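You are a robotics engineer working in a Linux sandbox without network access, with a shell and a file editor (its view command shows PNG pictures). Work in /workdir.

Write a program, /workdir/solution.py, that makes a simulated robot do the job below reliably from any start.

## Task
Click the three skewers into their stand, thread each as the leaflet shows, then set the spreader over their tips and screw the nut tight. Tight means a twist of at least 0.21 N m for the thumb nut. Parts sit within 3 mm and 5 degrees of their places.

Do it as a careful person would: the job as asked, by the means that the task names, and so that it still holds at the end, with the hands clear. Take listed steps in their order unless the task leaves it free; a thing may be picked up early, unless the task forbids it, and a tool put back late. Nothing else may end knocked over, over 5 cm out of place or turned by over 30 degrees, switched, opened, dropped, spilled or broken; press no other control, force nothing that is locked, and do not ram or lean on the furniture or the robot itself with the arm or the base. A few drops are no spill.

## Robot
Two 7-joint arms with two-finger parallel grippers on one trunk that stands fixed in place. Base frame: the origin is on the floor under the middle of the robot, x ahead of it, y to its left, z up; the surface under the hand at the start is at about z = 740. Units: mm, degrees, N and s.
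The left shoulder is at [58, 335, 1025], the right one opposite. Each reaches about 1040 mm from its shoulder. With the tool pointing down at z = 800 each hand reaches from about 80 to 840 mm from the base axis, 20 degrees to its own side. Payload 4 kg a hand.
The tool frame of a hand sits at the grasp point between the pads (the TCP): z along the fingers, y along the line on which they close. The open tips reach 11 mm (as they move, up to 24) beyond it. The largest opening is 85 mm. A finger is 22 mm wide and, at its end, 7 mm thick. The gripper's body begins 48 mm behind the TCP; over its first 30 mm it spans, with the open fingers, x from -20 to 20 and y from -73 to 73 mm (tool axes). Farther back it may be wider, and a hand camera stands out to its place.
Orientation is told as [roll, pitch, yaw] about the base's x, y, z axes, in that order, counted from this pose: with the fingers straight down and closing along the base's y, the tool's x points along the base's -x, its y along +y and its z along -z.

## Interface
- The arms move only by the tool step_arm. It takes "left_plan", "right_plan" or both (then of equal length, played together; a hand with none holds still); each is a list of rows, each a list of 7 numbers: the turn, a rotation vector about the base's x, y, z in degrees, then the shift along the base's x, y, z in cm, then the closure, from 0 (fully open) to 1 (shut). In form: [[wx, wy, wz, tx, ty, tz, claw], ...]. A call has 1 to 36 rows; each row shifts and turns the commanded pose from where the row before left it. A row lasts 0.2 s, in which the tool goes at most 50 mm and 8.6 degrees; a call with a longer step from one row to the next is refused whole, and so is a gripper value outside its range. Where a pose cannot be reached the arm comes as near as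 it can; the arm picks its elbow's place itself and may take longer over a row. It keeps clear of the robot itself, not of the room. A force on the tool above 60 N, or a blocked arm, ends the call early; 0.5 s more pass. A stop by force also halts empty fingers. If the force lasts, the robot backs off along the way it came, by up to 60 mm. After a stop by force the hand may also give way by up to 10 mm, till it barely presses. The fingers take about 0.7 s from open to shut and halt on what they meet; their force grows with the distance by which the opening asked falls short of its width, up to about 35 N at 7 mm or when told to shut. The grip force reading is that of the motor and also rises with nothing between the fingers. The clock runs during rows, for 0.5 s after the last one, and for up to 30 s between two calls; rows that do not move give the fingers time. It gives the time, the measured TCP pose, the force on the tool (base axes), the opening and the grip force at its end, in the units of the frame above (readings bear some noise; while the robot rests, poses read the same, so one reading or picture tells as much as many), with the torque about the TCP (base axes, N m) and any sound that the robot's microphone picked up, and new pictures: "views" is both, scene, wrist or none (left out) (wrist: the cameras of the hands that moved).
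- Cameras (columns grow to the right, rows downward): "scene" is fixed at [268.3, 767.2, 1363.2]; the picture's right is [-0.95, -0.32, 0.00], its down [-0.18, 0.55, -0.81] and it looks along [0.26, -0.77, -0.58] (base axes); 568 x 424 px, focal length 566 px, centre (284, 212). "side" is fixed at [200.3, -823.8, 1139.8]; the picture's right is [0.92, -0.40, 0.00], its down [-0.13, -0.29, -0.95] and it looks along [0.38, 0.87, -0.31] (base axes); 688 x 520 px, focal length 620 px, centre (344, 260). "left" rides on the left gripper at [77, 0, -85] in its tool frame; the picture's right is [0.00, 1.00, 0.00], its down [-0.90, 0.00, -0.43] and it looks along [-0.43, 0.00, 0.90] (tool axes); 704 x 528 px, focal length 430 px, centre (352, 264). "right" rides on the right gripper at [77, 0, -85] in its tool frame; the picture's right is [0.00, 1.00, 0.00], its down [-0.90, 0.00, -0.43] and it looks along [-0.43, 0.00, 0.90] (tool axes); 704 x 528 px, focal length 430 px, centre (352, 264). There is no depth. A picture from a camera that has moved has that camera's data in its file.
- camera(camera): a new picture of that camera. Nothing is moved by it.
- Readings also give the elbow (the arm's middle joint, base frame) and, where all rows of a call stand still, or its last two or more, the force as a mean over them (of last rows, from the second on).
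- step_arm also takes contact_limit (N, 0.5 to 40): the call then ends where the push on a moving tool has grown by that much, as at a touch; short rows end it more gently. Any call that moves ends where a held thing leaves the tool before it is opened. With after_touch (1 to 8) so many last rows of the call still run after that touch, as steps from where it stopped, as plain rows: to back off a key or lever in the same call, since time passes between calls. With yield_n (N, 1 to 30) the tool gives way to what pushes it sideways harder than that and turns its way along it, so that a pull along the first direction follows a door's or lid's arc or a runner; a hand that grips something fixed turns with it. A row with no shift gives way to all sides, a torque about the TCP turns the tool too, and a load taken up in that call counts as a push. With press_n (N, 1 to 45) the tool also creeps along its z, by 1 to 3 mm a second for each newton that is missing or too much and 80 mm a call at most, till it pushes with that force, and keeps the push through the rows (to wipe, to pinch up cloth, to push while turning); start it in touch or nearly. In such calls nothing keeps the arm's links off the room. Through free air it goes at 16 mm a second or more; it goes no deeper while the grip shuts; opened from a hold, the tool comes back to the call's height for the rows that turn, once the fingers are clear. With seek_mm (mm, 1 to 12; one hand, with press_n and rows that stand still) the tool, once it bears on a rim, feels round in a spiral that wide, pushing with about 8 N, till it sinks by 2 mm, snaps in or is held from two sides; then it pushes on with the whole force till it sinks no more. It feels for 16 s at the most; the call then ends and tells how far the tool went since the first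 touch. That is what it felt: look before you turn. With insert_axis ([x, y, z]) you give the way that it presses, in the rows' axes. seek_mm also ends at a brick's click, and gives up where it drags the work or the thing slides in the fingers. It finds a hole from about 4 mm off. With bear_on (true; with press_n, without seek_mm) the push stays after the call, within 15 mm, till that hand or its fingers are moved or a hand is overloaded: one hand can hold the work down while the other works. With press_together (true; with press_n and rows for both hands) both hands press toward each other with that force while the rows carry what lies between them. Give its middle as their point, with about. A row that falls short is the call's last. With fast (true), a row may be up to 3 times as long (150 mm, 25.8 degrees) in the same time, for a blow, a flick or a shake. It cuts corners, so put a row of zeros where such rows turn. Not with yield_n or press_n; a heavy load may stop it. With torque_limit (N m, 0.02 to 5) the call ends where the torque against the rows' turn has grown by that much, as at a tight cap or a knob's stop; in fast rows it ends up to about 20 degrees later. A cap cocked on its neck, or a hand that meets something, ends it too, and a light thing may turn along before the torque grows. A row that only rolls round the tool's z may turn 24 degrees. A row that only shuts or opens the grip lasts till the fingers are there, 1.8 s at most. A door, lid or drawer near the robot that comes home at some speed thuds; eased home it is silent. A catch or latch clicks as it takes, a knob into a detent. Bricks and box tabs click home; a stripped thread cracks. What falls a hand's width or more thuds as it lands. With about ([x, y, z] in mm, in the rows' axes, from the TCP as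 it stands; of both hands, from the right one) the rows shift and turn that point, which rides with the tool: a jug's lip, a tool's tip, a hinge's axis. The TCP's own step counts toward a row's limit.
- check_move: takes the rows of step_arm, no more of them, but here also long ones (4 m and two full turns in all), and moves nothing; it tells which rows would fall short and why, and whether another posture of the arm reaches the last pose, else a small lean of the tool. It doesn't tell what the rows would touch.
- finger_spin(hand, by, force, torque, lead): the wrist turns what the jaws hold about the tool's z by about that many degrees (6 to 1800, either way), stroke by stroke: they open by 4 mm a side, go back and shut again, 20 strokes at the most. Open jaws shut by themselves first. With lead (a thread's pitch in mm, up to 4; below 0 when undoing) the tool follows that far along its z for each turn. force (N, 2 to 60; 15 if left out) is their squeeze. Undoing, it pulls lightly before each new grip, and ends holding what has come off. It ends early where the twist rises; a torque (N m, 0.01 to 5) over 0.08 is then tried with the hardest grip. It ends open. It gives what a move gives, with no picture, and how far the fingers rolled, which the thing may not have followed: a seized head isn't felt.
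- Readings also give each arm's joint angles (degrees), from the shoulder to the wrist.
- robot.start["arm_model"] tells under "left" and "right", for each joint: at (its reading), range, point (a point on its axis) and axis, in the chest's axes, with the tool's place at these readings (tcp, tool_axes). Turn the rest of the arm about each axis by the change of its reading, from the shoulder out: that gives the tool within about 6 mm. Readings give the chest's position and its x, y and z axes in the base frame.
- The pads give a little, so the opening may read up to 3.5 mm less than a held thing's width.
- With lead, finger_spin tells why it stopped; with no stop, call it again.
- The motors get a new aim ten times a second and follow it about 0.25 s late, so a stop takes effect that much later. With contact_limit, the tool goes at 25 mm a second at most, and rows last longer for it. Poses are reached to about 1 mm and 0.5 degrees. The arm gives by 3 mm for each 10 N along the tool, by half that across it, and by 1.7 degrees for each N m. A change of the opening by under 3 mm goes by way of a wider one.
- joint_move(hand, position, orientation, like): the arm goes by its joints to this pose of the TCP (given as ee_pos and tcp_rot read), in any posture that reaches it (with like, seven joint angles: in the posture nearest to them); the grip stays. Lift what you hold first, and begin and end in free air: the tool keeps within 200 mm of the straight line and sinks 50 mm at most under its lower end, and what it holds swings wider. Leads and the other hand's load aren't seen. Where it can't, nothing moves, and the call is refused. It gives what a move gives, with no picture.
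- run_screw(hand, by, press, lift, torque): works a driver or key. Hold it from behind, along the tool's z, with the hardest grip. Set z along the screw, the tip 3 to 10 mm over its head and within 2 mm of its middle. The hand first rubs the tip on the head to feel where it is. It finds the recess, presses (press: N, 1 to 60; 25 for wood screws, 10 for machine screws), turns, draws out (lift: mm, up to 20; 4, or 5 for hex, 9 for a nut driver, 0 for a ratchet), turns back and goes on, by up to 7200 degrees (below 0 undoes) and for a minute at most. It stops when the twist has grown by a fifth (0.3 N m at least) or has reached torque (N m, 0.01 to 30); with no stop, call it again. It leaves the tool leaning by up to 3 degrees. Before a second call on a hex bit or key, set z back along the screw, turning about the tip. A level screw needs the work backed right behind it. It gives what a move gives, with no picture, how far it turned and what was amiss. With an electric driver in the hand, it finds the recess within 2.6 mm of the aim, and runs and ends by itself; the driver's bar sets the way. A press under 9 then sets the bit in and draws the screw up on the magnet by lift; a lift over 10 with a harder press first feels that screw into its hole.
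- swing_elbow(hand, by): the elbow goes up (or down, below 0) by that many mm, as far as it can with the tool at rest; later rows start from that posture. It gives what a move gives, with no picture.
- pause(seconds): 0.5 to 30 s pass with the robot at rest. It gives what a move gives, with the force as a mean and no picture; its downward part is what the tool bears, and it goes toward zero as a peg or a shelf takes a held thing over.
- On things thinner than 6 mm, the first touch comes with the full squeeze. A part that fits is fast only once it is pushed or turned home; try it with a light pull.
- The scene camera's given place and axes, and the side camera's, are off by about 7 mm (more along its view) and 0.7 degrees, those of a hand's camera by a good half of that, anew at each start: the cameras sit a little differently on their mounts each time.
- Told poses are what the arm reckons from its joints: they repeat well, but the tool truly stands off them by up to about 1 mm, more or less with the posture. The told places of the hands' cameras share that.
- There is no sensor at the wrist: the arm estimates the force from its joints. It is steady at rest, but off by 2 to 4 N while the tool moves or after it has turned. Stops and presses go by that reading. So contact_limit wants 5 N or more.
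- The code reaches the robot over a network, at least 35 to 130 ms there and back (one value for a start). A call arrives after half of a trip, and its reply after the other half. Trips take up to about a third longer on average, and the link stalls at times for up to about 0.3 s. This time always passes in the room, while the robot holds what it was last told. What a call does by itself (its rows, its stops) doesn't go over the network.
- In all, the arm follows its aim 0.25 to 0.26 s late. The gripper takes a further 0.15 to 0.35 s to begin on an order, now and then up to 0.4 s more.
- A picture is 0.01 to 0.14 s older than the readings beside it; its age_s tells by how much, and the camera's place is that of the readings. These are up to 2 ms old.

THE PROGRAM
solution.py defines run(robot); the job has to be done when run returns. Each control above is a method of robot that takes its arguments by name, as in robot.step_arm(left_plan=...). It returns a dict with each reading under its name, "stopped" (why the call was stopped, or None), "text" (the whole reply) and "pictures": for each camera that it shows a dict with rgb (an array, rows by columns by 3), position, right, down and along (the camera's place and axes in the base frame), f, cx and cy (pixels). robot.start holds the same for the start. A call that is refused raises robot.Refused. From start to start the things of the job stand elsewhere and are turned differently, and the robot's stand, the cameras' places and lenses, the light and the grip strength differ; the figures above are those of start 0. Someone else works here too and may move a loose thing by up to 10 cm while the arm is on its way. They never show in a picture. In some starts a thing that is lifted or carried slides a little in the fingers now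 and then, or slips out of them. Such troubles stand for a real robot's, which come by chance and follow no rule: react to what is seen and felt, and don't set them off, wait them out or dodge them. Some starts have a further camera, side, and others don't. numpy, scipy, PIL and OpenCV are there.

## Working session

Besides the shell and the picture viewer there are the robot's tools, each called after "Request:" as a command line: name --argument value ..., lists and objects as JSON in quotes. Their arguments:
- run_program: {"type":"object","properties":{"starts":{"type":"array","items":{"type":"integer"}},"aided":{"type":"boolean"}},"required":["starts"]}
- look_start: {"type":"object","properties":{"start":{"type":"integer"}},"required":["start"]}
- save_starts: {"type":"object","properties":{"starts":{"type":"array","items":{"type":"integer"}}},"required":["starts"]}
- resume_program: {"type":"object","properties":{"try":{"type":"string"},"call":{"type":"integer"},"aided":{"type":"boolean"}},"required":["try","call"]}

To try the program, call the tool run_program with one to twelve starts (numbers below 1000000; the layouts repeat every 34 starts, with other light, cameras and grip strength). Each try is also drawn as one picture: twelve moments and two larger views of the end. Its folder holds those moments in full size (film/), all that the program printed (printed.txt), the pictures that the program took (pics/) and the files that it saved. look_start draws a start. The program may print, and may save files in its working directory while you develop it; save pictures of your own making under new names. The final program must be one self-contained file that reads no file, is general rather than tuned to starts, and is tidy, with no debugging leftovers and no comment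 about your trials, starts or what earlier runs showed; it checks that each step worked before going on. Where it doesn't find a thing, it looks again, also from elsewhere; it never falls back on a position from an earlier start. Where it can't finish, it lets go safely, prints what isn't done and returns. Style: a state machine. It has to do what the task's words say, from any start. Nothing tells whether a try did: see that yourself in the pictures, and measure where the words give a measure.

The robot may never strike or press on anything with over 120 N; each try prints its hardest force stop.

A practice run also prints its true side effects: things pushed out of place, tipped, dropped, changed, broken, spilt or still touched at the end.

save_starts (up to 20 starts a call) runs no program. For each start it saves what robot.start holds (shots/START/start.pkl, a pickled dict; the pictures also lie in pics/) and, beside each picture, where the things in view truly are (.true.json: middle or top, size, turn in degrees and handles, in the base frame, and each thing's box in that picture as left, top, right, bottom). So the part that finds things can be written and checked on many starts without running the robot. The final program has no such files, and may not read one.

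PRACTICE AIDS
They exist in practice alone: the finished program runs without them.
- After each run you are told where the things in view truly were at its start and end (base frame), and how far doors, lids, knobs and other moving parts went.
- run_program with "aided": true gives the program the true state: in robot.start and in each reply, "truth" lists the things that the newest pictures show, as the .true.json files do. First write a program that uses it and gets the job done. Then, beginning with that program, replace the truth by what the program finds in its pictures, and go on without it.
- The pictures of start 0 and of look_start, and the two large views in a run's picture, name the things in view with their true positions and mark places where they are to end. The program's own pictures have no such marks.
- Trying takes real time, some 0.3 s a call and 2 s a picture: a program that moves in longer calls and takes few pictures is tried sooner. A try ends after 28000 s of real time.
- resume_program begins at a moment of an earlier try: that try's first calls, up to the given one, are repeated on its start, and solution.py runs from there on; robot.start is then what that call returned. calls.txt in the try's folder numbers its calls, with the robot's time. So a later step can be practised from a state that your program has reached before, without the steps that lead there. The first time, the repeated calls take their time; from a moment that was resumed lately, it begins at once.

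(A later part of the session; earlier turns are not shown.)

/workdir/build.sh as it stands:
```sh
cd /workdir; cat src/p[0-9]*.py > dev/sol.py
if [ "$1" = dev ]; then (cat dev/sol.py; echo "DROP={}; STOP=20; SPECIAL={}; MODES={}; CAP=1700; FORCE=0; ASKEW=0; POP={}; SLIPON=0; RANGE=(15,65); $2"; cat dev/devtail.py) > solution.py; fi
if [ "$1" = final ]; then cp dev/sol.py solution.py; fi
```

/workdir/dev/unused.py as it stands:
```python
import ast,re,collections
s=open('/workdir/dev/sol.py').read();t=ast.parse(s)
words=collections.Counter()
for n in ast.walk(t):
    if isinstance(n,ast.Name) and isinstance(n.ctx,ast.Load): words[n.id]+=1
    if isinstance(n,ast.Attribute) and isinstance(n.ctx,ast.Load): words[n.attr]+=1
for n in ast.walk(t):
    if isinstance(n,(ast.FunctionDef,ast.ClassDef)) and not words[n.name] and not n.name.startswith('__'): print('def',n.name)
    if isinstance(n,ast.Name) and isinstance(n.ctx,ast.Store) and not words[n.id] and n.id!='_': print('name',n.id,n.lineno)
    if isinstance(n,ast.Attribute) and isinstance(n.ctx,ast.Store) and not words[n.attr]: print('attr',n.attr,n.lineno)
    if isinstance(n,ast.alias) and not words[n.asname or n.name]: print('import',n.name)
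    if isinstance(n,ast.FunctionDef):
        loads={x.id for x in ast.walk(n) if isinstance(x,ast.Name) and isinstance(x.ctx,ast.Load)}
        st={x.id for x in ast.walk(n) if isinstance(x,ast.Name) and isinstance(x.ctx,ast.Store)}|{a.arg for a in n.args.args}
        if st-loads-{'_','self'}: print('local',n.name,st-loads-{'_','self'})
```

```bash
cd /workdir; sed -n 1000,1540p solution.py
```

```text
        credible = moved.merit > kept.merit + 0.015 if abs(change) > 2.5 else len(self.done) <= 3
        pose = upright(moved.pose.p, old.yaw + change * credible)
        fine = fit([view], stand_outline(self.done), pose, [2, 2, 0.3, 0.02, 0.02, 0.02], (1.5, 1, 0.6))
        return upright(at_height(fine.pose.p, TABLE), pose.yaw)

    def track_stand(self, view):
        pose = self.sight_stand(view)
        if pose:
            self.stand = pose
            self.terrain.place_dish(pose.p)
        return pose is not None


def measure_skewer(views, scene, pose, tool):
    """A held skewer's pose from the other hand's views, which are tied to the stand; None if it is not seen."""
    for view in views:
        view.tool += scene.stand.p - (scene.sight_stand(view) or scene.stand).p
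        view.develop()
        view.hide(*scene.assembly())
    axes, pads = axes_about(pose.axis, tool.R[:, 1]), pose.inverse()(tool([0, 0, 24]))[2]
    slides, slopes = np.mgrid[-11:11.1:0.7, -0.3:0.3:0.012].reshape(2, -1)
    ways = unit(pose.axis + np.outer(slopes, axes[:, 0]))
    middles = pose([0, 0, pads]) + np.outer(slides, axes[:, 0]) - pads * ways
    score = rod_evidence(views, middles, ways, np.linspace(-62, pads - 14, 50), beside=3.3, dark=True)
    best = (score - abs(slides) / 160 - abs(slopes) / 4).argmax()
    start = Frame(swing(pose.axis, ways[best]) @ pose.R, middles[best])
    found = fit(views, shaft_outline(-62, pads - 14), start, [1, 0.01, 0.01, 0.01, 2, 0.01], (1.3, 1, 0.7), axes)
    return found.pose if found.support > 0.3 else None


def find_seated(view, scene, step):
    """The pose, in the stand's frame, of a step's part if the view shows it on its rod or in its socket; else None."""
    kind, stand = step.kind, scene.sight_stand(view) or scene.stand
    seat = stand @ step.seat
    yaws = np.arange(0, kind.period, 5 if kind is SPREADER else 30) if kind.period else [0]
    lifts = (0, 4, 8) if kind in (SPREADER, NUT) else (0,)
    starts = [upright(seat.p + UP * lift, seat.yaw + yaw) for yaw in yaws for lift in lifts]
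    found = best_fit([view], kind.outline, starts, [1.5, 1.5, 2, 1, 1, 15], 3)
    if kind in LAYERS:
        top = found.pose(circle(UP * (kind.height / 2 - 1), 9.5, 36)[0])
        seen = found.support > 0.45 and kind.colour(*view.colours(top[None]).T).mean() > 0.05
    else:
        seen = found.support > 0.55 and -4 < found.pose.p[2] - seat.p[2] < max(lifts) + 4
    return stand.inverse() @ found.pose if seen and apart(found.pose.p, seat.p) < 5 else None


# ---------------------------------------------------------------- planning

UPPER_ARM, FOREARM, HAND, REACH = 421.0, 315.0, 309.0, 728.0
SHOULDER_JOINT = np.array([58.0, 335.0, 1025.0])    # of the left arm
ALOFT = TABLE + STUD_TOP + 15    # hands and their loads travel above this
CAMERA = np.array([77.0, 0.0, -85.0])    # in the tool frame
OPEN = 85.0
PINCH_COST, TIPPING_COST, SHOVE_COST = 12.0, 15.0, 18.0
RELEASE = 10.0    # how much wider than a part the fingers go to let go of it
STEEPEST_LOOK = 45    # a hand that leans more than this does not see the stand beneath it


def wrist_offset(side, tool):
    """From the shoulder to the wrist."""
    return tool.p - HAND * tool.axis - SHOULDER_JOINT * [1, SIDES[side], 1]


def strain(side, tool):
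    """How hard a pose is on an arm: 0 is easy, and 1 the most that is asked of it."""
    offset = wrist_offset(side, tool)
    span, hinge = np.linalg.norm(offset), unit(np.cross(UP, offset))
    dip = np.arccos(np.clip((span ** 2 + FOREARM ** 2 - UPPER_ARM ** 2) / (2 * span * FOREARM), -1, 1))
    forearm = turn(hinge * np.degrees(dip)) @ unit(offset)
    bend = angle_between(forearm, tool.axis)
    droop = 90 - angle_between(np.cross(hinge, forearm), tool.axis)
    twist = angle_between(swing(forearm, tool.axis) @ hinge, -tool.R[:, 1])
    roll = angle_between(np.cross(forearm, tool.axis), -tool.R[:, 1]) * min(bend / 30, 1)
    return max(0, (span - 640) / (REACH - 640), (330 - span) / 80, (bend - 85) / 25, (30 - droop) / 50,
               (twist - 40) / 115, (roll - 90) / 70)


def effort(side, *tools):
    """The cost of these poses: their strain, and how far the wrist crosses over to the other arm's side."""
    worst = max(strain(side, tool) for tool in tools)
    crossing = max(0, -SIDES[side] * tools[0]([0, 0, -HAND])[1])
    return 2.5 * worst ** 2 + crossing / 150 if worst <= 1 else np.inf


def within_reach(side, tool):
    """The pose, drawn level toward the shoulder as far as the arm's length demands."""
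    offset = wrist_offset(side, tool)
    room = np.sqrt(REACH ** 2 - offset[2] ** 2) / np.hypot(*offset[:2])
    return tool + at_height(offset, 0) * min(room - 1, 0)


@functools.cache
def hand_points(opening):
    """Points all over the hand, in the tool frame: fingers, palm, knuckles, body, camera and wrist."""
    boxes = finger_boxes(opening) + [
        ((-20, 20), (-37, 37), (-78, -48)), ((-14, 14), (-69, 69), (-95, -56)),
        ((-45, 45), (-28, 28), (-150, -78)), ((-28, 28), (-45, 45), (-150, -78)),
        ((-58, -45), (-30, 30), (-112, -78)), ((45, 100), (-45, 45), (-112, -80)), ((-48, 48), (-40, 40), (-300, -295))]
    points = []
    for box in boxes:
        ticks = [np.linspace(a, b, int(abs(b - a) / 8) + 2) for a, b in box]
        lattice = np.array(list(itertools.product(*ticks)))
        points.append(lattice[(lattice[..., None] == box).any((1, 2))])
    return np.vstack(points)


class Relief:
    """Heights of all that a hand has to keep off, with a tight margin and with a roomy one."""

    def __init__(self, scene, but=None):
        heights = scene.terrain.heights
        for vertices in scene.solids(but):
            hull = cv2.convexHull(np.int32(np.column_stack(cells(vertices)[::-1])))
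            top = float(vertices[:, 2].max() - TABLE)
            heights = np.maximum(heights, cv2.fillConvexPoly(np.zeros_like(heights), hull, top))
        self.tight = np.maximum(cv2.dilate(heights, disc(1.6)), cv2.dilate((heights + 4) * (heights > 112), disc(4.6)))
        self.roomy = cv2.dilate(self.tight, disc(4.6))

    def lift(self, points, roomy=False):
        """How far the points have to rise to be clear."""
        return float((TABLE + (self.roomy if roomy else self.tight)[cells(points)] - points[:, 2]).max())


def hold_at(kind, heading, tilt, bite, depth=None):
    """The tool's pose in a part's frame. The part's axis runs through the pads, or so deep under their ends."""
    tip, R = fingertip(kind.width), attitude(heading, tilt)
    ahead, down = toward(heading) @ R * np.copysign(1, tilt), -UP @ R
    foremost, lowest = (7 * abs(way[0]) + (tip - 4) * way[2] + 4 for way in (ahead, down))
    on_pad = [np.clip((16 if kind is SHRIMP else 10) * down[0], -5, 5), 0, tip - 6]
    place = foremost - depth if depth else ahead @ on_pad
    return Frame(R, -R @ (place * ahead + (lowest - bite) * down))


def skewer_holds():
    """A skewer that lies down may only be reached near an end, and by the very edge of the pads."""
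    for heading, tilt, bite in itertools.product(range(0, 360, 15), range(-150, 151, 10), range(-40, 71, 10)):
        risks = {None: 0} if abs(tilt) < 45 else {11: 0, 6: 1, 3.2: 2, 1.8: 5}
        for depth, risk in risks.items():
            cost = risk + abs(bite) ** 0.5 / 3 + min(((tilt - 15) / 30) ** 2, 2)
            yield cost, hold_at(SKEWER, heading, tilt, bite, depth)


def piece_holds(kind):
    """Squares turn true as the fingers close. Leaning pads ride up on a shrimp's flanks."""
    for heading, tilt, (rank, bite) in itertools.product(range(0, 360, 15), range(-60, 61, 10), enumerate(kind.bites)):
        if kind is SHRIMP:
            cost = abs(wrap(heading - 90, 180)) ** 0.5 / 2.5 + min(((tilt - 4) / 9) ** 2, 4 + abs(tilt) / 20)
        else:
            cost = abs(wrap(heading, 90)) / 6 * (kind.period == 90) + min(((tilt - 15) / 30) ** 2, abs(tilt) / 10)
        across = toward(heading + 90)
        sides = np.percentile(kind.shape @ across, (0, 100))
        yield cost + rank, hold_at(kind, heading, tilt, bite) + across * sides.mean()


@functools.cache
def holds(kind):
    """Ways to take a part, cheapest first, as (cost, the tool's pose in the part's frame)."""
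    return sorted(skewer_holds() if kind is SKEWER else piece_holds(kind), key=lambda way: way[0])


def stances(thing):
    """The poses that describe a part equally well and whose z could end upward."""
    pose, flip = thing.pose, Frame(turn([0, 180, 0]), np.zeros(3))
    if not thing.kind.period:
        pose = Frame(swing(UP, pose.axis) @ turn(UP * azimuth(pose.axis) * (pose.lean > 5)), pose.p)
    if thing.kind not in LAYERS:
        return [pose]
    return [stance for stance in (pose, pose @ flip) if stance.axis[2] > -0.3]


def grasps(thing):
    """The proper ways to take a part, cheapest first, as (cost, width, the part's stance, hold)."""
    for (cost, hold), stance in itertools.product(holds(thing.kind), stances(thing)):
        yield cost, thing.kind.width, stance, hold


def face_of(points, angle):
    """The points on which a pad can bear from this azimuth: all of a flat side, or just the crown of a round one."""
    height = points @ toward(angle)
    side, crown = (points[height > height.max() - depth] for depth in (1, 0.15))
    return side if np.ptp(side @ toward(angle + 90)) > 15 else crown


def pinches(thing):
    """Makeshift ways to take a cramped or tumbled part: wherever the pads meet two opposite sides of it."""
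    ways, poses = [], stances(thing)
    handles, widest = (SPREADER_ARMS, 12) if thing.kind is SPREADER else ([thing.kind.shape], OPEN)
    for points, heading in itertools.product(map(thing.pose, handles), range(0, 360, 15)):
        across = (points - points.mean(0)) @ toward(heading + 90)
        middle = upright(points.mean(0) + toward(heading + 90) * (across.max() + across.min()) / 2)
        faces = face_of(points, heading - 90), face_of(points, heading + 90)
        wobble = np.ptp(across) - np.ptp(points @ toward(heading + np.arange(60, 121, 10)).T, axis=0).min()
        tilts = range(-60, 61, 15) if np.ptp(across) < widest else ()
        for tilt, bite, depth in itertools.product(tilts, (6, 4, 2, -5), (None, 3, -5) if wobble < 2 else (None,)):
            tool = middle @ hold_at(thing.kind, heading, tilt, bite, depth)
            on_pads = [face[(abs(face - [0, 0, 5]) < [8, OPEN, 15]).all(1)] for face in map(tool.inverse(), faces)]
            if all(map(len, on_pads)):
                skew = angle_between(on_pads[0].mean(0) - on_pads[1].mean(0), [0, 1, 0])
                stance = min(poses, key=lambda pose: pose.axis @ tool.axis)
                steepness = max(angle_between(stance.axis, -tool.axis) - 60, 0)
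                cost = PINCH_COST + (skew / 10) ** 2 + (17 - bite - (depth or 11)) / 7 + steepness / 10 + abs(tilt) / 60
                ways.append((cost + wobble, round(np.ptp(across)), stance, stance.inverse() @ tool))
    return sorted(ways, key=lambda way: way[0])


@dataclass
class Plan:
    cost: float = np.inf
    tool: Frame = None
    side: str = None
    opening: float = None
    thing: Thing = None
    hold: Frame = None
    width: float = None    # between the pads once they have closed
    makeshift: bool = False    # whether the part is only taken to be set down in the open
    shove: np.ndarray = None    # how far the part is moved along instead of being taken
    by_hole: bool = False    # whether it is moved by its hole rather than from behind
    way: list = None    # for work on the stand itself: the poses of the closed hand, in the stand's frame


def best_opening(thing, width, tool, relief):
    """The cost and the opening with which the fingers come down best on both sides of a part."""
    if tool.axis[2] > -0.4 or relief.lift(tool(hand_points(width))) > 1:
        return np.inf, None
    options, breadth = [(np.inf, None)], width
    if thing.kind in LAYERS:
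        breadth = max(breadth, round(np.ptp(thing.vertices @ tool.R[:, 1])))
    for cost, play in ((0, 26), (0.2, 18), (0.7, 12), (1.6, 7)):
        points = tool(hand_points(breadth + play))
        if relief.lift(points) <= 1:
            options.append((cost + np.clip(relief.lift(points, roomy=True) - 1, 0, 3) / 3, breadth + play))
    return min(options)


def plan_grasp(thing, ways, relief, way_there, way_on=None):
    """The best of these ways to take a part, given the costs way_there(side, tool) and way_on(side, hold)."""
    best = Plan()
    for base, width, stance, hold in ways:
        if base + thing.doubt > best.cost:
            break
        tool = stance @ hold
        squeeze, opening = best_opening(thing, width, tool, relief)
        for side in SIDES if opening else ():
            cost = base + thing.doubt + squeeze + way_there(side, tool)
            if cost < best.cost:
                cost += effort(side, tool, tool + UP * 40)
            if cost < best.cost and way_on:
                cost += way_on(side, hold)
            if cost < best.cost:
                best = Plan(cost, tool, side, opening, thing, hold, width, makeshift=not way_on)
    return best


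@functools.cache
def fingertip_pokes():
    """Poses of the closed hand with a corner of its fingertips lowest, and at the origin."""
    corners = np.array(list(itertools.product((-11, 11), (-7.5, 7.5), [fingertip(0)])))
    turns = (attitude(heading, tilt) @ turn(UP * roll)
             for heading, tilt, roll in itertools.product(range(0, 360, 20), (25, 40, 55), range(45, 360, 90)))
    return [Frame(R, -min(corners @ R.T, key=lambda corner: corner[2])) for R in turns]


def plan_shove(thing, scene, way_there):
    """How the closed fingertips push a cramped part, or draw it along by its hole, to where there is more room."""
    place, best, lengths = thing.pose.p, Plan(), np.arange(0, 28, 3)
    others, everything = Relief(scene, but=thing), Relief(scene)
    level = scene.terrain.ground[cells(place)]
    to_low, to_tall = (ndimage.distance_transform_edt(others.tight < level + step) * CELL for step in (3, 18))
    room = np.minimum(to_low + 24, to_tall).clip(max=55)
    room -= ndimage.distance_transform_edt(room < 31) * CELL
    for way, behind in itertools.product(toward(np.arange(0, 360, 20)), (0, 19, 24, 29, 34)):
        gains = room[cells(place + np.outer(lengths, way))] - room[cells(place)]
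        for poke in fingertip_pokes() if gains.max() > 2 else ():
            tool = poke + (place - behind * way + UP * (-2 if behind else thing.rise - 1))
            points = tool(hand_points(0))
            if (everything if behind else others).lift(points) > 1:
                continue
            free = np.cumprod([others.lift(points + length * way) < 2 for length in lengths])
            gain, length = max(zip(gains * free, lengths))
            onward = way @ unit(at_height(tool.axis, 0))
            risk = behind / 50 if behind else 3 * (thing.pose.lean > 30) + max(0, 1 + 2 * onward)
            base = SHOVE_COST + thing.doubt + 40 / gain + risk + tool.lean / 40 if gain > 2 else np.inf
            for side in SIDES if base < best.cost else ():
                cost = base + way_there(side, tool) + effort(side, tool, tool + length * way)
                if cost < best.cost:
                    best = Plan(cost, tool, side, 0, thing, shove=(length + 4) * way, by_hole=not behind)
    return best


def plan_tipping(thing, stand, base):
    """How a hand holds the stand by its post and tips it on its rim, so that a part slides out between two sockets.

    A stand that faces the wrong way for that is lifted and turned first.
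    """
    place, best = at_height(stand.inverse()(thing.pose.p), 0), Plan()
    slide = min(-1.25 * SOCKETS - place, key=np.linalg.norm)
    for side, stray, spin, roll in itertools.product(SIDES, (0, -10, 10), range(-90, 91, 15), (-90, 90)):
        downhill = azimuth(slide) + stray
        grip, rim = Frame(attitude(downhill + roll, 0), UP * (SHOULDER - 6)), DISH_RADIUS * toward(downhill + spin)
        turned = upright(np.zeros(3), spin) @ grip
        way = [grip] + [grip + UP * 20, turned + UP * 20] * (spin != 0) + [
            Frame(turn(unit(np.cross(UP, rim)) * slope), rim - UP) @ (turned + -rim) for slope in range(0, 43, 3)]
        cost = base + abs(spin) ** 0.5 / 4 + abs(stray) / 20
        cost += effort(side, stand @ grip, stand @ turned, stand @ way[-1])
        if cost < best.cost and np.linalg.norm(slide) > 15:
            best = Plan(cost, None, side, POST_WIDTH + 20, thing, width=POST_WIDTH, shove=stand.R @ slide, way=way)
    return best


def plan_straightening(scene, step, askew, way_there):
    """How a hand lifts a threaded part off the one below and turns it toward its seat, by 30 degrees at the most."""
    seat, relief = scene.stand @ step.seat, Relief(scene)
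    start, end = (upright(seat.p, seat.yaw + yaw) for yaw in (askew, askew - np.clip(askew, -30, 30)))
    twist = end @ start.inverse()

    def whole_way(side, tool):
        clear = relief.lift((twist @ tool)(hand_points(step.kind.width + RELEASE))) <= 1
        return way_there(side, tool) + effort(side, twist @ tool) if clear and tool.lean < STEEPEST_LOOK else np.inf

    thing = Thing(step.kind, start)
    off_the_tail = (way for way in grasps(thing) if not (step.kind is SHRIMP and 5 < way[-1].yaw % 180 < 70))
    grasp = plan_grasp(thing, off_the_tail, relief, whole_way)
    if not grasp.tool or grasp.cost > 10 and abs(askew) < 5:
        return Plan()
    first, last = (scene.stand.inverse() @ tool for tool in (grasp.tool, twist @ grasp.tool))
    way = [first, first + UP * 3, last + UP * 3, last + UP]
    return Plan(grasp.cost, None, grasp.side, grasp.opening, width=grasp.width, way=way)


def skewer_grip(socket):
    """The pose, in the stand's frame, of a hand that holds a skewer in its socket just under the point."""
    return upright(SOCKETS[socket] + UP * SKEWER_TIP) @ hold_at(SKEWER, wrap(120 * socket, 180), 5, 20)


def plan_placing(side, kind, hold, seat, leeway, relief, like=None, inertia=0.0):
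    """The best pose in which to let go of a held part: on its seat, or up to leeway above it.

    inertia is the cost of a quarter turn away from the pose like.
    """
    best = Plan()
    for yaw in range(0, 360, 120 if kind is SPREADER else 15):
        tool = seat @ upright(np.zeros(3), yaw) @ hold
        askew = abs(wrap(yaw, kind.period)) if kind.period else 0
        cost = 2.5 * (askew > 0) + askew / 30 + (inertia * turn_between(tool, like) / 90 if like else 0)
        if cost > best.cost:
            continue
        drop = max(0, *(relief.lift(tool(hand_points(kind.width + play))) - 1 for play in (0, RELEASE)))
        if drop <= leeway:
            tool += UP * drop
            cost += drop / 80 + effort(side, tool, tool + UP * (leeway - drop + 30))
            best = Plan(cost, tool) if cost < best.cost else best
    return best


def free_spots(scene, relief, kind):
    """A few poses on level ground, within easy reach and with room round them, in which a part can be set down."""
    uneven = cv2.morphologyEx(relief.tight, cv2.MORPH_GRADIENT, disc(3)) > 0
    handy = (within(SHOULDER_JOINT, 650) | within(SHOULDER_JOINT * [1, -1, 1], 650)) & (GRID[..., 0] > 340)
    taken = uneven | scene.terrain.foreign | (relief.tight > BOARD) | within(scene.stand.p, 130)
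    room, spots = np.float32(ndimage.distance_transform_edt(~taken) * CELL), []
    if kind is SKEWER:
        rooms = [(swing(UP, -toward(a)), cv2.erode(room, bar(a, SKEWER_LENGTH / 2))) for a in range(-90, 91, 45)]
    else:
        rooms = [(np.eye(3), room - abs(kind.shape[:, :2]).max())]
    off_centre = np.linalg.norm(GRID - [560, 0, TABLE], axis=2)
    for R, play in rooms:
        score = np.where(handy & (play > 14), np.minimum(play, 70) - off_centre / 12, -np.inf)
        for _ in range(5):
            cell = np.unravel_index(score.argmax(), score.shape)
            if score[cell] > -np.inf:
                spots.append(Frame(R, GRID[cell] + UP * (scene.terrain.ground[cell] - (kind.shape @ R[2]).min())))
            score[within(GRID[cell], 130)] = -np.inf
    return spots


def plan_setting_down(side, kind, hold, relief, spots):
    """Where to put a part down. One that is held too steeply is let go askew, and topples onto its base."""
    steepness, hinge = angle_between(hold.axis, -UP), unit(np.cross(hold.axis, -UP))
    for excess in [0] if kind is SKEWER else np.unique((steepness - np.array([60.5, 45, 30])).clip(0)):
        R = turn(hinge * excess)
        askew = Frame(R, UP * (kind.shape[:, 2].min() - (kind.shape @ R[2]).min())) @ hold
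        plans = (plan_placing(side, kind, askew, spot, 12 if kind is SKEWER or excess else 2, relief) for spot in spots)
        best = min(plans, key=lambda plan: plan.cost, default=Plan())
        if best.tool:
            return Plan(best.cost + excess / 10, best.tool)
    return Plan()


def looking_at(point, distance, tilt=25):
    """The pose in which a hand's camera faces a point. With the usual tilt it looks straight down."""
    R = attitude(0, tilt)
    return Frame(R, point - distance * attitude(0, tilt - 25)[:, 2] - R @ CAMERA)


def plan_study(rod, relief):
    """The side, and three poses abreast, from which a hand's camera sees a lying rod closely."""
    options, sideways = [], toward(azimuth(rod.axis) + 90)
    for side, tilt, distance in itertools.product(SIDES, (25, 10, -5), range(170, 420, 20)):
        tools = [looking_at(rod.p + way * sideways - [30, 0, 0], distance, tilt) for way in (-55, 0, 55)]
        if all(relief.lift(tool(hand_points(OPEN)), roomy=True) < -45 for tool in tools):
            options.append((effort(side, *tools) + distance / 30 - tilt / 20, side, tools))
    return min(options, key=lambda option: option[0])[1:]


def plan_vantages(side, point, bearing, post, rods):
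    """Two poses from which a hand's camera sees a point from the side, about along a bearing and past these rods."""
    options = []
    for heading, squint in itertools.product(np.arange(0, -121, -5) * SIDES[side], (0, -10, 10, -20, 20)):
        R = attitude(heading + squint + 180, -15)
        tool = Frame(R, point - 320 * attitude(heading, 50)[:, 2] - R @ CAMERA)
        in_line = sum(weight * max(0, 1 - abs(np.cross(toward(heading), rod - point)[2]) / 18)
                      for weight, rod in [(12, post), *((2, rod) for rod in rods)] if apart(rod, point) > 20)
        cost = effort(side, tool) / 2 + (wrap(heading - bearing, 180) / 25) ** 2 + in_line + abs(squint) / 30
        options += [(cost, heading, tool)] if cost < np.inf else []
    options.sort(key=lambda option: option[0])
    others = [option for option in options if abs(option[1] - options[0][1]) >= 10]
    return [tool for _, _, tool in options[:1] + others[:1]]


# ---------------------------------------------------------------- the arms

HOME = np.array([480.0, 430.0, 1010.0])    # of the left hand; the right one's lies opposite
EASY_POSTURE = [-13, 19, 0, 90, 0, 71, 13]    # joint angles at home, with the elbow straight up


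class Setback(Exception):
    """A step did not work."""


class Arm:
    """One arm with its gripper and its camera."""

    def __init__(self, robot, side):
        self.robot, self.side = robot, side
        self.popped = False    # whether a skewer was heard to leave its catch while this arm moved
        self.note(robot.start)
        self.aim = self.tool
        self.asked_opening = min(self.opening, OPEN)
        self.load, self.hold = None, None    # the kind of part held, and the tool's pose in its frame
        picture = robot.start["pictures"][side]
        axes = Rotation.from_matrix(np.column_stack([picture[key] for key in ("right", "down", "along")]))
        self.camera = Camera(self.tool.inverse() @ Frame(axes.as_matrix(), picture["position"]))

    def note(self, reply):
        self.reply = reply
        turned = Rotation.from_euler("xyz", reply[self.side + "_tcp_rot"], degrees=True).as_matrix()
        self.tool = Frame(turned @ np.diag([-1.0, 1.0, -1.0]), reply[self.side + "_ee_pos"])
        self.opening, self.squeeze = reply[self.side + "_opening"], reply[self.side + "_gripper_force"]
        self.joints = reply[self.side + "_joint angles"]
        self.popped |= self.heard("pop")

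    @property
    def held(self):
        return Thing(self.load, self.tool @ self.hold.inverse())

    def grips(self, width):
        return 0.7 * width < self.opening < width + 5

    def heard(self, sound):
        return sound in str(self.reply.get("heard"))

    def play(self, steps, **options):
        """Runs rows of turns and shifts. Tells whether the call was stopped."""
        rows = [[*map(float, step), float(1 - self.asked_opening / OPEN)] for step in steps]
        self.note(self.robot.step_arm(**{self.side + "_plan": rows}, **options))
        if self.reply["stopped"] or "press_n" in options:
            self.aim = self.tool
        empty = self.opening < (2.5 if self.load is SKEWER else SKEWER.width + 1)
        if self.load and (empty or "left the tool" in str(self.reply["stopped"])):
            name, self.load = self.load.name, None
            raise Setback(f"the {name} left the fingers")
        return bool(self.reply["stopped"])

    def rest(self, rows=3, **options):
        self.play(np.zeros((rows, 6)), **options)

    def set_opening(self, opening):
        self.asked_opening = opening
        self.rest(1)

    def let_go(self):
        width, self.load = self.load.width, None
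        self.set_opening(max(width, self.opening) + RELEASE)

    def look(self):
        self.rest(views="wrist")
        self.aim = self.tool
        return View(self.reply["pictures"][self.side], self.camera, self.tool, self.opening)

    def coordinates(self, tool, twist=0.0):
        """Place, tilt and heading of a pose, the heading wound to about this twist of the wrist."""
        tilt = swing(-UP, tool.axis)
        expected = azimuth(wrist_offset(self.side, tool)) + twist
        return np.r_[tool.p, rotvec_of(tilt), expected + wrap(azimuth(tilt.T @ tool.R[:, 0]) - expected)]

    def steps_to(self, goals, stride):
        roll, bend, spin = self.joints[4:]
        twist = -SIDES[self.side] * (spin + roll * np.cos(np.radians(bend)))
        stations = [self.coordinates(self.aim, twist)] + [self.coordinates(goal) for goal in goals]
        poses = [self.aim]
        for a, b in zip(stations, stations[1:]):
            turning = np.linalg.norm((b - a)[3:6]) + abs(b[6] - a[6])
            count = int(max(np.linalg.norm((b - a)[:3]) / stride, turning / 8) + 0.999)
            poses += [within_reach(self.side, Frame(turn(c[3:6]) @ attitude(c[6], 0), c[:3]))
                      for c in np.linspace(a, b, count + 1)[1:]]
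        self.aim = poses[-1]
        return [np.r_[rotvec_of(b.R @ a.R.T), (b.p - a.p) / 10] for a, b in zip(poses, poses[1:])]

    def move(self, *goals, stride=38):
        """Goes through free air by way of these poses."""
        for way in (goals, goals[-1:]):
            steps = self.steps_to(way, stride)
            for first in range(0, len(steps), 36):
                if self.play(steps[first:first + 36]):
                    raise Setback(f"the {self.side} arm was stopped: {self.reply['stopped']}")
            if np.linalg.norm(self.aim.p - self.tool.p) < 8 and turn_between(self.aim, self.tool) < 4:
                return
            self.rest(5)
            self.aim = self.tool
        raise Setback(f"the {self.side} arm fell short")

    def there_and_back(self, way):
        """Follows these poses as far as it gets, and retraces them."""
        self.play(self.steps_to(way, 8)[:33] + [np.zeros(6)] * 3)
        reached = np.argmin([turn_between(pose, self.tool) + np.linalg.norm(pose.p - self.tool.p) for pose in way])
        self.move(*way[reached::-1], stride=8)

    def lower(self, *goals):
        """Goes slowly by way of these poses and stops at a touch. Gives the height that was left."""
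        self.play(self.steps_to(goals, 5)[:36], contact_limit=8)
        return self.tool.p[2] - goals[-1].p[2]

    def feel_in(self):
        """Presses down lightly and feels round for a hole."""
        self.rest(5, press_n=10, seek_mm=4, insert_axis=[0, 0, -1])

    def aloft(self, tool):
        """The pose at the height at which hand and load just pass over everything."""
        lowest = tool(hand_points(0))[:, 2].min()
        if self.load:
            slip = 30 if self.load is SKEWER else 0
```

```bash
cd /workdir; sed -n 1540,2084p solution.py
```

```text
            slip = 30 if self.load is SKEWER else 0
            lowest = min(lowest, (tool @ self.hold.inverse())(self.load.shape)[:, 2].min() - slip)
        return tool + UP * (ALOFT - lowest)

    def raised(self, tool):
        return max(tool, self.aloft(tool), key=lambda pose: pose.p[2])

    def travel(self, goal):
        self.move(self.raised(self.aim), self.raised(goal), goal)

    def park(self):
        """Goes home, and there unwinds the elbow if it has wandered."""
        home = Frame(attitude(0, 0), HOME * [1, SIDES[self.side], 1])
        if apart(home.p, self.aim.p) < 10 and turn_between(home, self.aim) < 5:
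            return
        try:
            self.travel(home)
        finally:
            if not self.load and self.tool.p[2] > ALOFT + 80 and abs(self.joints[2]) > 20:
                self.unwind(home)

    def unwind(self, home):
        with contextlib.suppress(self.robot.Refused):
            self.note(self.robot.joint_move(hand=self.side, position=home.p.tolist(), orientation=[0, 0, 180],
                                            like=EASY_POSTURE))
            self.aim = self.tool


# ---------------------------------------------------------------- the job

# Rounds of looking over the table: the cameras' places ahead, and to each hand's own side.
ROUNDS = (((340, 510, 680), 210), ((380, 560, 720), 50), ((330, 520, 710), 430))
MOST_SETBACKS = 30
MOST_ASKEW = 3.0    # a threaded part that is turned farther than this is set straight
WORKPLACE = 520    # parts are looked for within this distance of the stand
TWISTS = (0.24, 0.3)    # N m asked of the nut, by a weak grip and by a strong one
PITCH = 1.25


class Job:
    """The state machine. Each state is a method that returns the next one."""

    def __init__(self, robot):
        self.robot = robot
        self.arms = {side: Arm(robot, side) for side in SIDES}
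        self.arm = self.arms["left"]
        self.scene = self.grasp = self.placing = self.overview = None
        self.rounds = self.setbacks = 0
        self.visits = collections.Counter()    # how often each state was entered for the present step
        self.tried = []    # the grasps made for the present step
        self.leads = []    # where a fallen skewer may lie
        self.unsure = []    # the sockets whose skewers may have left their catches
        self.twist = min(TWISTS)
        self.fastened = False    # whether its skewer has clicked, or its nut has stood the twist

    def run(self):
        state = self.survey
        while state:
            self.visits[state] += 1
            try:
                state = state() if self.visits[state] <= 25 and self.setbacks <= MOST_SETBACKS else self.give_up()
            except (Setback, self.robot.Refused) as trouble:
                print(f"Setback: {trouble}.")
                self.setbacks += 1
                for arm in self.arms.values():
                    arm.aim = arm.tool
                state = self.recover

    # ---- helpers

    @property
    def step(self):
        return STEPS[len(self.scene.done)]

    @property
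    def seat(self):
        return self.scene.stand @ self.step.seat

    @property
    def other_arm(self):
        return next(arm for arm in self.arms.values() if arm is not self.arm)

    def use(self, side):
        """Makes one arm the working one and gets the other out of its way."""
        self.arm = self.arms[side]
        self.other_arm.park()
        if abs(self.arm.joints[2]) > 70:
            self.arm.park()
        return self.arm

    def park(self):
        self.other_arm.park()
        self.arm.park()

    def look_round(self):
        """Each free hand's views of the table, from other places each time."""
        ahead, aside = ROUNDS[self.rounds % len(ROUNDS)]
        self.rounds += 1
        self.park()
        views = collections.defaultdict(list)
        for arm in (arm for arm in self.arms.values() if not arm.load):
            arm.asked_opening = OPEN
            for x in ahead:
                arm.travel(looking_at(np.array([x, aside * SIDES[arm.side] - 20, TABLE]), 440))
                views[arm.side].append(arm.look())
            arm.park()
        return views

    def looks_from_side(self, point, bearing):
        """The other hand's views of a point over the stand, one after the other."""
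        scene, arm = self.scene, self.other_arm
        rods = [*scene.stand(SOCKETS[:len(scene.done)]), *(t.pose.p for t in scene.things() if t.kind is SKEWER)]
        arm.asked_opening = OPEN
        for vantage in plan_vantages(arm.side, point, bearing, scene.stand.p, rods):
            arm.travel(vantage)
            yield arm.look()

    def plan_fitting(self, side, hold, relief, like=None, inertia=0.0):
        """Where the tool puts a part so held on the stand."""
        kind, seat = self.step.kind, self.seat
        if kind is NUT and (hold.lean > 2.5 or apart(hold.p, (0, 0)) > 2):
            return Plan()
        leeway = TABLE + SKEWER_TIP - 20 - seat.p[2] if kind in LAYERS else 4
        return plan_placing(side, kind, hold, seat, leeway, relief, like, inertia)

    def detour(self, side, tool):
        """The cost of turning the working hand to a pose, or of changing hands."""
        return turn_between(tool, self.arm.tool) / 90 if side == self.arm.side else 1

    def handiest(self, tool):
        return min(SIDES, key=lambda side: effort(side, tool) + self.detour(side, tool))

    def plan_taking(self, things, inertia):
        """The best grasp of any of these parts, with an eye to fitting it afterwards; failing that, a makeshift."""
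        scene, kind, known = self.scene, self.step.kind, {}
        relief = Relief(scene)
        spots = free_spots(scene, relief, kind)

        def way_there(side, tool):
            repeats = sum((apart(tool.p, old.p) < 25) * (1 + 2 * (abs(wrap(tool.yaw - old.yaw, 180)) < 20))
                          for old in self.tried)
            return repeats + inertia * self.detour(side, tool)

        def way_on(side, hold):
            key = side, round(hold.p[2], 1), round(hold.R[2, 0], 2), round(hold.yaw) % (kind.period or 1)
            if key not in known:
                known[key] = self.plan_fitting(side, hold, relief).cost
                if known[key] == np.inf:
                    known[key] = 6 + (0 if kind is SKEWER else plan_setting_down(side, kind, hold, relief, spots).cost)
            return known[key]

        plans = [plan_grasp(thing, grasps(thing), Relief(scene, but=thing), way_there, way_on) for thing in things]
        if kind is not SKEWER and all(plan.cost > PINCH_COST for plan in plans):
            plans += [plan_grasp(thing, pinches(thing), Relief(scene, but=thing), way_there) for thing in things]
        if kind is not SKEWER and all(plan.cost > SHOVE_COST for plan in plans):
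            plans += [plan_shove(thing, scene, way_there) for thing in things]
        return min(plans, key=lambda plan: plan.cost, default=Plan())

    def above(self, plan, opening, gap):
        """A plan's pose, raised by a gap over its part and till the hand with this opening is well clear."""
        lift = Relief(self.scene, but=plan.thing).lift(plan.tool(hand_points(opening)), roomy=True)
        return plan.tool + UP * max(plan.thing.rise + gap, lift + 8)

    def wanted(self, near=None):
        """The loose parts that would do for the present step."""
        return [thing for thing in self.scene.things()
                if thing.kind is self.step.kind and (near is None or apart(thing.pose.p, near.pose.p) < 12)]

    def has_fished_out(self, thing):
        """Whether the fingers have hold of a part that fell into the dish, in whatever way, and of nothing else."""
        return (thing.kind is not SKEWER and self.scene.in_dish(thing) and self.arm.opening > 6
                and Relief(self.scene, but=thing).lift(self.arm.tool(hand_points(6)) + UP * 4) < 0)

    def left_lying(self, thing):
        if self.scene.holes_of(thing):
            self.scene.full_holes |= self.scene.holes_of(thing)
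        elif thing.kind is SKEWER:
            self.leads = [thing.pose]
        else:
            self.scene.loose.append(Thing(thing.kind, Frame(levelled(thing.pose), thing.pose.p), 0.7))
        return self.choose

    def grip_on_stand(self, name):
        """Closes the fingers where the planned way on the stand begins, and gives that way in the base frame."""
        scene, plan = self.scene, self.grasp
        arm = self.use(plan.side)
        arm.asked_opening = max(plan.opening, 60)
        arm.travel(arm.raised(scene.stand @ plan.way[0] + UP * 100))
        if not scene.track_stand(arm.look()):
            raise Setback("the stand is not in sight")
        way, arm.asked_opening = [scene.stand @ tool for tool in plan.way], plan.opening
        arm.move(arm.aloft(way[0]))
        if arm.lower(way[0]) > 4:
            raise Setback(f"the fingers met something above the {name}")
        arm.set_opening(0)
        if not arm.grips(plan.width):
            raise Setback(f"the fingers did not get hold of the {name}")
        return way

    def step_done(self, pose):
        self.scene.done.append(Step(self.step.kind, upright(self.step.seat.p, pose.yaw), self.step.socket))
        self.visits.clear()
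        self.tried, self.leads, self.rounds, self.placing, self.fastened = [], [], 0, None, False
        return self.choose if len(self.scene.done) < len(STEPS) else self.finish

    # ---- states

    def survey(self):
        """Calibrates the hand cameras and finds the stand and all loose parts."""
        if self.rounds > len(ROUNDS):
            return self.give_up
        by_side = self.look_round()
        if not all([calibrate(self.arms[side].camera, views) for side, views in by_side.items()]):
            return self.survey
        views = sum(by_side.values(), [])
        found = find_stand(views, [])
        if not found:
            return self.survey
        stand = upright(at_height(found.pose.p, TABLE), wrap(found.pose.yaw, 120))
        self.scene = Scene(Terrain(views, stand.p), stand)
        self.scene.review(views, within(stand.p, WORKPLACE))
        return self.choose

    def search(self):
        """Looks over the whole table again."""
        if self.rounds >= 4 * len(ROUNDS):
            return self.give_up
        scene, views = self.scene, sum(self.look_round().values(), [])
        any(map(scene.track_stand, sorted(views, key=lambda view: apart(view.eye, scene.stand.p))[:3]))
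        scene.terrain.foreign &= Terrain(views, scene.stand.p).foreign
        scene.review(views, within(scene.stand.p, WORKPLACE))
        if self.arm.load:
            patience = 4 if self.arm.load is SKEWER else 2
            return self.carry if self.visits[self.search] % patience else self.set_down
        if self.step.kind is SKEWER:
            self.leads = scene.stray_skewers(views)
        return self.choose

    def study(self):
        """Measures a fallen skewer from straight above and from both sides."""
        lead = self.leads.pop(0)
        side, tools = plan_study(lead, Relief(self.scene))
        arm, views = self.use(side), []
        arm.asked_opening = OPEN
        for tool in tools:
            arm.travel(tool)
            views.append(arm.look().hide(*self.scene.assembly()))
        pose = measure_fallen(views, lead, self.scene.terrain)
        self.grasp = self.plan_taking([Thing(SKEWER, pose)] if pose else [], 0.2)
        if not self.grasp.tool:
            return self.choose
        self.grasp.tool += UP * -2
        return self.take

    def choose(self):
        """Picks the part to fetch next, and the means."""
        for arm in self.arms.values():
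            if arm.popped and self.step.kind is not NUT:
                arm.popped, self.unsure = False, [step.socket for step in self.scene.done[:3]]
        if self.unsure:
            return self.press_home if self.visits[self.press_home] < 9 else self.give_up
        if self.leads:
            return self.study
        plans, tippings = [self.plan_taking(self.wanted(), 0.2)], self.visits[self.tip]
        if self.step.kind in LAYERS and tippings < 4:
            plans += [plan_tipping(thing, self.scene.stand, TIPPING_COST + thing.doubt + 8 * tippings)
                      for thing in self.wanted() if self.scene.in_dish(thing)]
        self.grasp = min(plans, key=lambda plan: plan.cost)
        return self.tip if self.grasp.way else self.approach if self.grasp.tool else self.search

    def approach(self):
        """Looks at the chosen part from above and aside; it may have been moved meanwhile."""
        arm, grasp = self.use(self.grasp.side), self.grasp
        asides = [arm.aloft(grasp.tool + way * grasp.tool.R[:, 1]) for way in (-60, 60)]
        arm.asked_opening = OPEN
        arm.travel(min(asides, key=lambda tool: strain(arm.side, tool)))
        self.overview = arm.look()
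        if grasp.thing.kind is not SKEWER and apart(grasp.thing.pose.p, self.scene.stand.p) < 110:
            self.scene.track_stand(self.overview)
        self.scene.review([self.overview], within(grasp.thing.pose.p, 150))
        return self.close_in if self.wanted(near=grasp.thing) else self.choose

    def close_in(self):
        """Measures the part from just above it and settles the grasp."""
        arm, planned = self.arm, self.grasp
        thing = self.wanted(near=planned.thing)[0]
        arm.asked_opening = max(planned.opening, 60)
        arm.travel(self.above(planned, arm.asked_opening, 40))
        subject = thing if thing in self.scene.loose else self.scene.block
        pose = measure([self.overview, arm.look().hide(*self.scene.assembly())], subject, self.scene.terrain)
        if not pose:
            raise Setback(f"the {subject.kind.name} is not where it was seen")
        subject.pose = pose
        self.grasp = self.plan_taking(self.wanted(near=thing), 1.5)
        if not self.grasp.tool:
            return self.choose
        as_planned = self.grasp.side == arm.side and turn_between(self.grasp.tool, planned.tool) < 35
        return self.take if as_planned or self.visits[self.close_in] > 3 else self.approach

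    def take(self):
        arm, grasp, thing = self.use(self.grasp.side), self.grasp, self.grasp.thing
        self.tried.append(grasp.tool)
        above = self.above(grasp, grasp.opening, 22)
        arm.asked_opening = grasp.opening
        if apart(above.p, arm.aim.p) < 30 and turn_between(above, arm.aim) < 35 and arm.aim.p[2] > above.p[2] - 10:
            arm.move(Frame(above.R, at_height(above.p, arm.aim.p[2])), above)
        else:
            arm.travel(above)
        if arm.lower(grasp.tool) > 4:
            raise Setback(f"the fingers met something above the {thing.kind.name}")
        if grasp.shove is not None:
            return self.shove
        arm.set_opening(0)
        as_planned = arm.grips(grasp.width) and arm.tool.p[2] < grasp.tool.p[2] + 4.5
        got_hold = as_planned or self.has_fished_out(thing)
        if got_hold or thing.kind is SKEWER:
            self.scene.remove(thing)
        if not got_hold:
            arm.set_opening(grasp.opening)
            raise Setback(f"the fingers did not get hold of the {thing.kind.name}")
        arm.load, arm.hold = thing.kind, grasp.hold
        arm.move(arm.aim + UP * 36, stride=12)
        return self.carry if as_planned and not grasp.makeshift else self.set_down

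    def shove(self):
        """Moves a cramped part into the open with the fingertips."""
        arm, plan = self.arm, self.grasp
        options = dict(press_n=8, insert_axis=[0, 0, -1]) if plan.by_hole else dict(contact_limit=8)
        arm.play([np.zeros(6)] * 4 + arm.steps_to([arm.aim + plan.shove], 3), **options)
        arm.move(arm.aim + unit(plan.shove) * -2, stride=2)
        arm.move(arm.raised(arm.aim), stride=20)
        self.scene.remove(plan.thing)
        return self.left_lying(Thing(plan.thing.kind, plan.thing.pose + 0.8 * plan.shove))

    def tip(self):
        """Tips the stand a little, so that a part that fell into its dish slides out from under the others."""
        way = self.grip_on_stand("post")
        arm, scene, plan = self.arm, self.scene, self.grasp
        arm.there_and_back(way)
        arm.set_opening(plan.opening)
        arm.move(way[0] + UP * 100)
        scene.track_stand(arm.look())
        scene.remove(plan.thing)
        return self.left_lying(Thing(plan.thing.kind, plan.thing.pose + plan.shove))

    def carry(self):
        """Brings the held part high over its place, with the hand's camera facing the stand."""
        arm = self.arm
        easy = Frame(attitude(-25 * SIDES[arm.side], 25), self.seat.p)
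        like, inertia = (easy, 2) if arm.load is SKEWER else (arm.tool, 0.1)
        self.placing = self.plan_fitting(arm.side, arm.hold, Relief(self.scene), like, inertia)
        if not self.placing.tool or not arm.grips(arm.load.width):
            return self.set_down
        arm.travel(arm.aloft(self.placing.tool if self.placing.tool.lean < STEEPEST_LOOK else easy))
        return self.align

    def align(self):
        """Measures the held part and the stand in one picture, and brings the one over the other."""
        arm, kind, view = self.arm, self.step.kind, self.arm.look()
        if kind is not SKEWER:
            pose = measure_held(view, arm.held)
            if not pose or not arm.grips(kind.width):
                return self.set_down
            arm.hold = pose.inverse() @ arm.tool
        if not self.scene.track_stand(view.hide(*arm.held.convex_parts)):
            if arm.tool.lean < 15:
                raise Setback("the stand is not in sight")
            arm.travel(arm.aloft(Frame(levelled(arm.tool), self.seat.p)))
            return self.align
        before = self.placing.tool
        self.placing = self.plan_fitting(arm.side, arm.hold, Relief(self.scene), before, 5)
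        if not self.placing.tool:
            return self.set_down
        arm.travel(arm.aloft(self.placing.tool))
        correction = apart(self.placing.tool.p, before.p)
        if correction > 3 + self.visits[self.align] and self.placing.tool.lean < STEEPEST_LOOK:
            return self.align
        return {SKEWER: self.click_in, SPREADER: self.set_spreader, NUT: self.start_nut}.get(kind, self.thread)

    def click_in(self):
        """Sets the skewer plumb over its socket, as the other hand sees it, and pushes it home."""
        arm = self.arm
        if arm.lower(self.placing.tool + UP * 90) > 5:
            raise Setback("the skewer met something above its socket")
        bearing = azimuth(arm.tool.R[:, 1]) + (-30, 0, 30)[self.visits[self.click_in] % 3]
        views = list(self.looks_from_side(at_height(self.seat.p, TABLE + 110), bearing))
        pose = measure_skewer(views, self.scene, arm.held.pose, arm.tool)
        if pose:
            arm.hold = pose.inverse() @ arm.tool
        home = upright(self.seat.p, arm.held.pose.yaw) @ arm.hold
        arm.move(home + UP * 70)
        arm.lower(home + UP * -12)
        if not arm.heard("snap"):
            arm.feel_in()
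        if not arm.heard("snap"):
            raise Setback("the skewer did not click in")
        self.fastened = True
        arm.let_go()
        return self.check

    def press_home(self):
        """Pushes a skewer down once more, since one of them was heard to pop out."""
        grip = skewer_grip(self.unsure[0])
        side = self.handiest(self.scene.stand @ grip)
        self.grasp = Plan(side=side, opening=30, width=SKEWER.width, way=[grip, grip + UP * -20])
        way = self.grip_on_stand("skewer")
        self.arm.lower(way[-1])
        self.unsure = [] if self.arm.heard("snap") else self.unsure[1:]
        self.arm.set_opening(self.grasp.opening)
        return self.choose

    def thread(self):
        arm = self.arm
        arm.lower(self.placing.tool)
        if arm.held.pose.p[2] > TABLE + SKEWER_TIP - 14:
            raise Setback(f"the {arm.load.name} did not go onto its skewer")
        arm.let_go()
        return self.check

    def size_up(self):
        """Looks down along a skewer, from where it is seen best whether the topmost part has to be turned."""
        scene, step = self.scene, self.step
        over = scene.stand @ skewer_grip(step.socket)
        arm = self.use(self.handiest(over))
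        arm.move(arm.raised(arm.aim))
        arm.asked_opening = OPEN
        arm.travel(arm.aloft(over))
        pose = find_seated(arm.look(), scene, step)
        if not pose:
            return self.inspect
        if abs(step.askew(pose)) > MOST_ASKEW and self.visits[self.straighten] < 8:
            self.grasp = plan_straightening(scene, step, step.askew(pose), self.detour)
            if self.grasp.way:
                return self.straighten
        return self.step_done(pose)

    def straighten(self):
        """Turns a part on its skewer to face as the leaflet shows."""
        way = self.grip_on_stand(self.step.kind.name)
        self.arm.lower(*way[1:])
        self.arm.set_opening(self.arm.opening + RELEASE)
        return self.size_up

    def set_spreader(self):
        arm = self.arm
        if arm.lower(self.placing.tool + UP * -4) > 6.5:
            arm.feel_in()
        if arm.held.pose.p[2] > self.seat.p[2] + 3:
            raise Setback("the spreader did not go over the tips")
        arm.let_go()
        return self.check

    def start_nut(self):
        arm = self.arm
        arm.travel(arm.aloft(self.placing.tool))
        arm.lower(self.placing.tool + UP * 2)
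        if arm.load and abs(arm.held.pose.p[2] - NUT.height / 2 - TABLE - STUD_TOP) > 6:
            raise Setback("the nut did not come to rest on the stud")
        arm.load, self.twist = None, float(np.interp(arm.squeeze, (22, 30), TWISTS))
        return self.tighten

    def tighten(self):
        """Screws the nut on until it stands the asked twist without turning."""
        arm = self.arm
        arm.note(self.robot.finger_spin(hand=arm.side, by=1080, lead=PITCH, torque=self.twist))
        arm.aim, arm.asked_opening = arm.tool, arm.opening
        self.fastened = "torque" in str(arm.reply["stopped"]) and abs(float(arm.reply["fingers rolled"])) < 20
        if not self.fastened and self.visits[self.tighten] % 8 == 0:
            raise Setback("the nut does not get tight")
        return self.check if self.fastened else self.tighten

    def check(self):
        """Draws the hand off and looks whether the part sits in its place."""
        arm, kind = self.arm, self.step.kind
        arm.move(arm.raised(arm.aim + UP * 30))
        arm.asked_opening = OPEN
        if kind in (SPREADER, NUT):
            return self.inspect
        pose = find_seated((self.other_arm if kind is SKEWER else arm).look(), self.scene, self.step)
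        if not pose:
            return self.inspect
        return self.size_up if abs(self.step.askew(pose)) > MOST_ASKEW else self.step_done(pose)

    def inspect(self):
        """Looks at the part's place from the side. A part that slipped may have landed there, too."""
        kind = self.step.kind
        self.arm.park()
        views = self.looks_from_side(self.seat.p, 60 * SIDES[self.arm.side])
        sightings = (find_seated(view, self.scene, self.step) for view in views)
        pose = next(filter(None, sightings), None)
        if not pose:
            self.placing, self.fastened = None, False
            return self.search
        if kind in LAYERS:
            return self.size_up if kind.period and self.visits[self.size_up] < 10 else self.step_done(pose)
        if (self.fastened or kind is SPREADER) and self.step.is_met_by(pose):
            return self.step_done(pose)
        self.other_arm.park()
        if kind is NUT:
            self.arm.asked_opening = NUT.width + 20
            return self.start_nut
        self.grasp = self.plan_taking([Thing(kind, self.scene.stand @ pose)], 0)
        return self.take if self.grasp.tool else self.give_up

    def set_down(self):
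        """Puts the held part on a free spot, or else back where it was, to take it afresh."""
        arm, scene = self.use(self.arm.side), self.scene
        relief = Relief(scene)
        spots = free_spots(scene, relief, arm.load)
        tool = plan_setting_down(arm.side, arm.load, arm.hold, relief, spots).tool or self.grasp.tool
        arm.travel(tool + UP * 60)
        arm.lower(tool)
        thing, self.placing = arm.held, None
        arm.let_go()
        arm.move(arm.raised(arm.aim))
        return self.left_lying(thing)

    def recover(self):
        """Frees the fingers of what they may have shut on, backs off upward and looks afresh."""
        arm = self.arm
        if not arm.load and (not arm.asked_opening or arm.opening > arm.asked_opening + 2):
            arm.set_opening(min(arm.opening + RELEASE, OPEN))
        arm.move(arm.raised(arm.aim), stride=20)
        if not self.scene:
            return self.survey
        if self.grasp and self.grasp.tool and self.grasp.tool not in self.tried:
            self.tried.append(self.grasp.tool)
        return self.inspect if self.placing and self.placing.tool and not arm.load else self.search

    def give_up(self):
        """Puts down what is held, clears the hands away and tells what is left to do."""
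        for action in (self.set_down, self.park) if self.arm.load else (self.park,):
            with contextlib.suppress(Setback, self.robot.Refused):
                action()
        left = collections.Counter(step.kind.name for step in STEPS[len(self.scene.done) if self.scene else 0:])
        print("Not done:", ", ".join(f"{name} ({count})" for name, count in left.items()))

    def finish(self):
        with contextlib.suppress(Setback, self.robot.Refused):
            self.park()
        print("The skewers are threaded, the spreader is on and the nut is tight.")


def run(robot):
    Job(robot).run()
```

```bash
cd /workdir; awk 'length>120' solution.py; python dev/unused.py; cd dev; timeout 500 python mock.py 17 2>&1 | tail -5; cd ..; sh build.sh final; cmp solution.py dev/sol.py && cp solution.py dev/final_023.py; md5sum solution.py; grep -n "open(\|pickle\|truth" solution.py
```

```text
shr0l c0.6 h90 t0 d10 | shr1l c0.8 h-90 t0 d10 | shr2r c0.8 h-90 t10 d10 | 17 cpu 54 time 591 calls 331 worst 1.00 [582.59  53.16 740.  ] -0.9246653005378676
f07d6db5b82941a2245797229b79d885  solution.py
```

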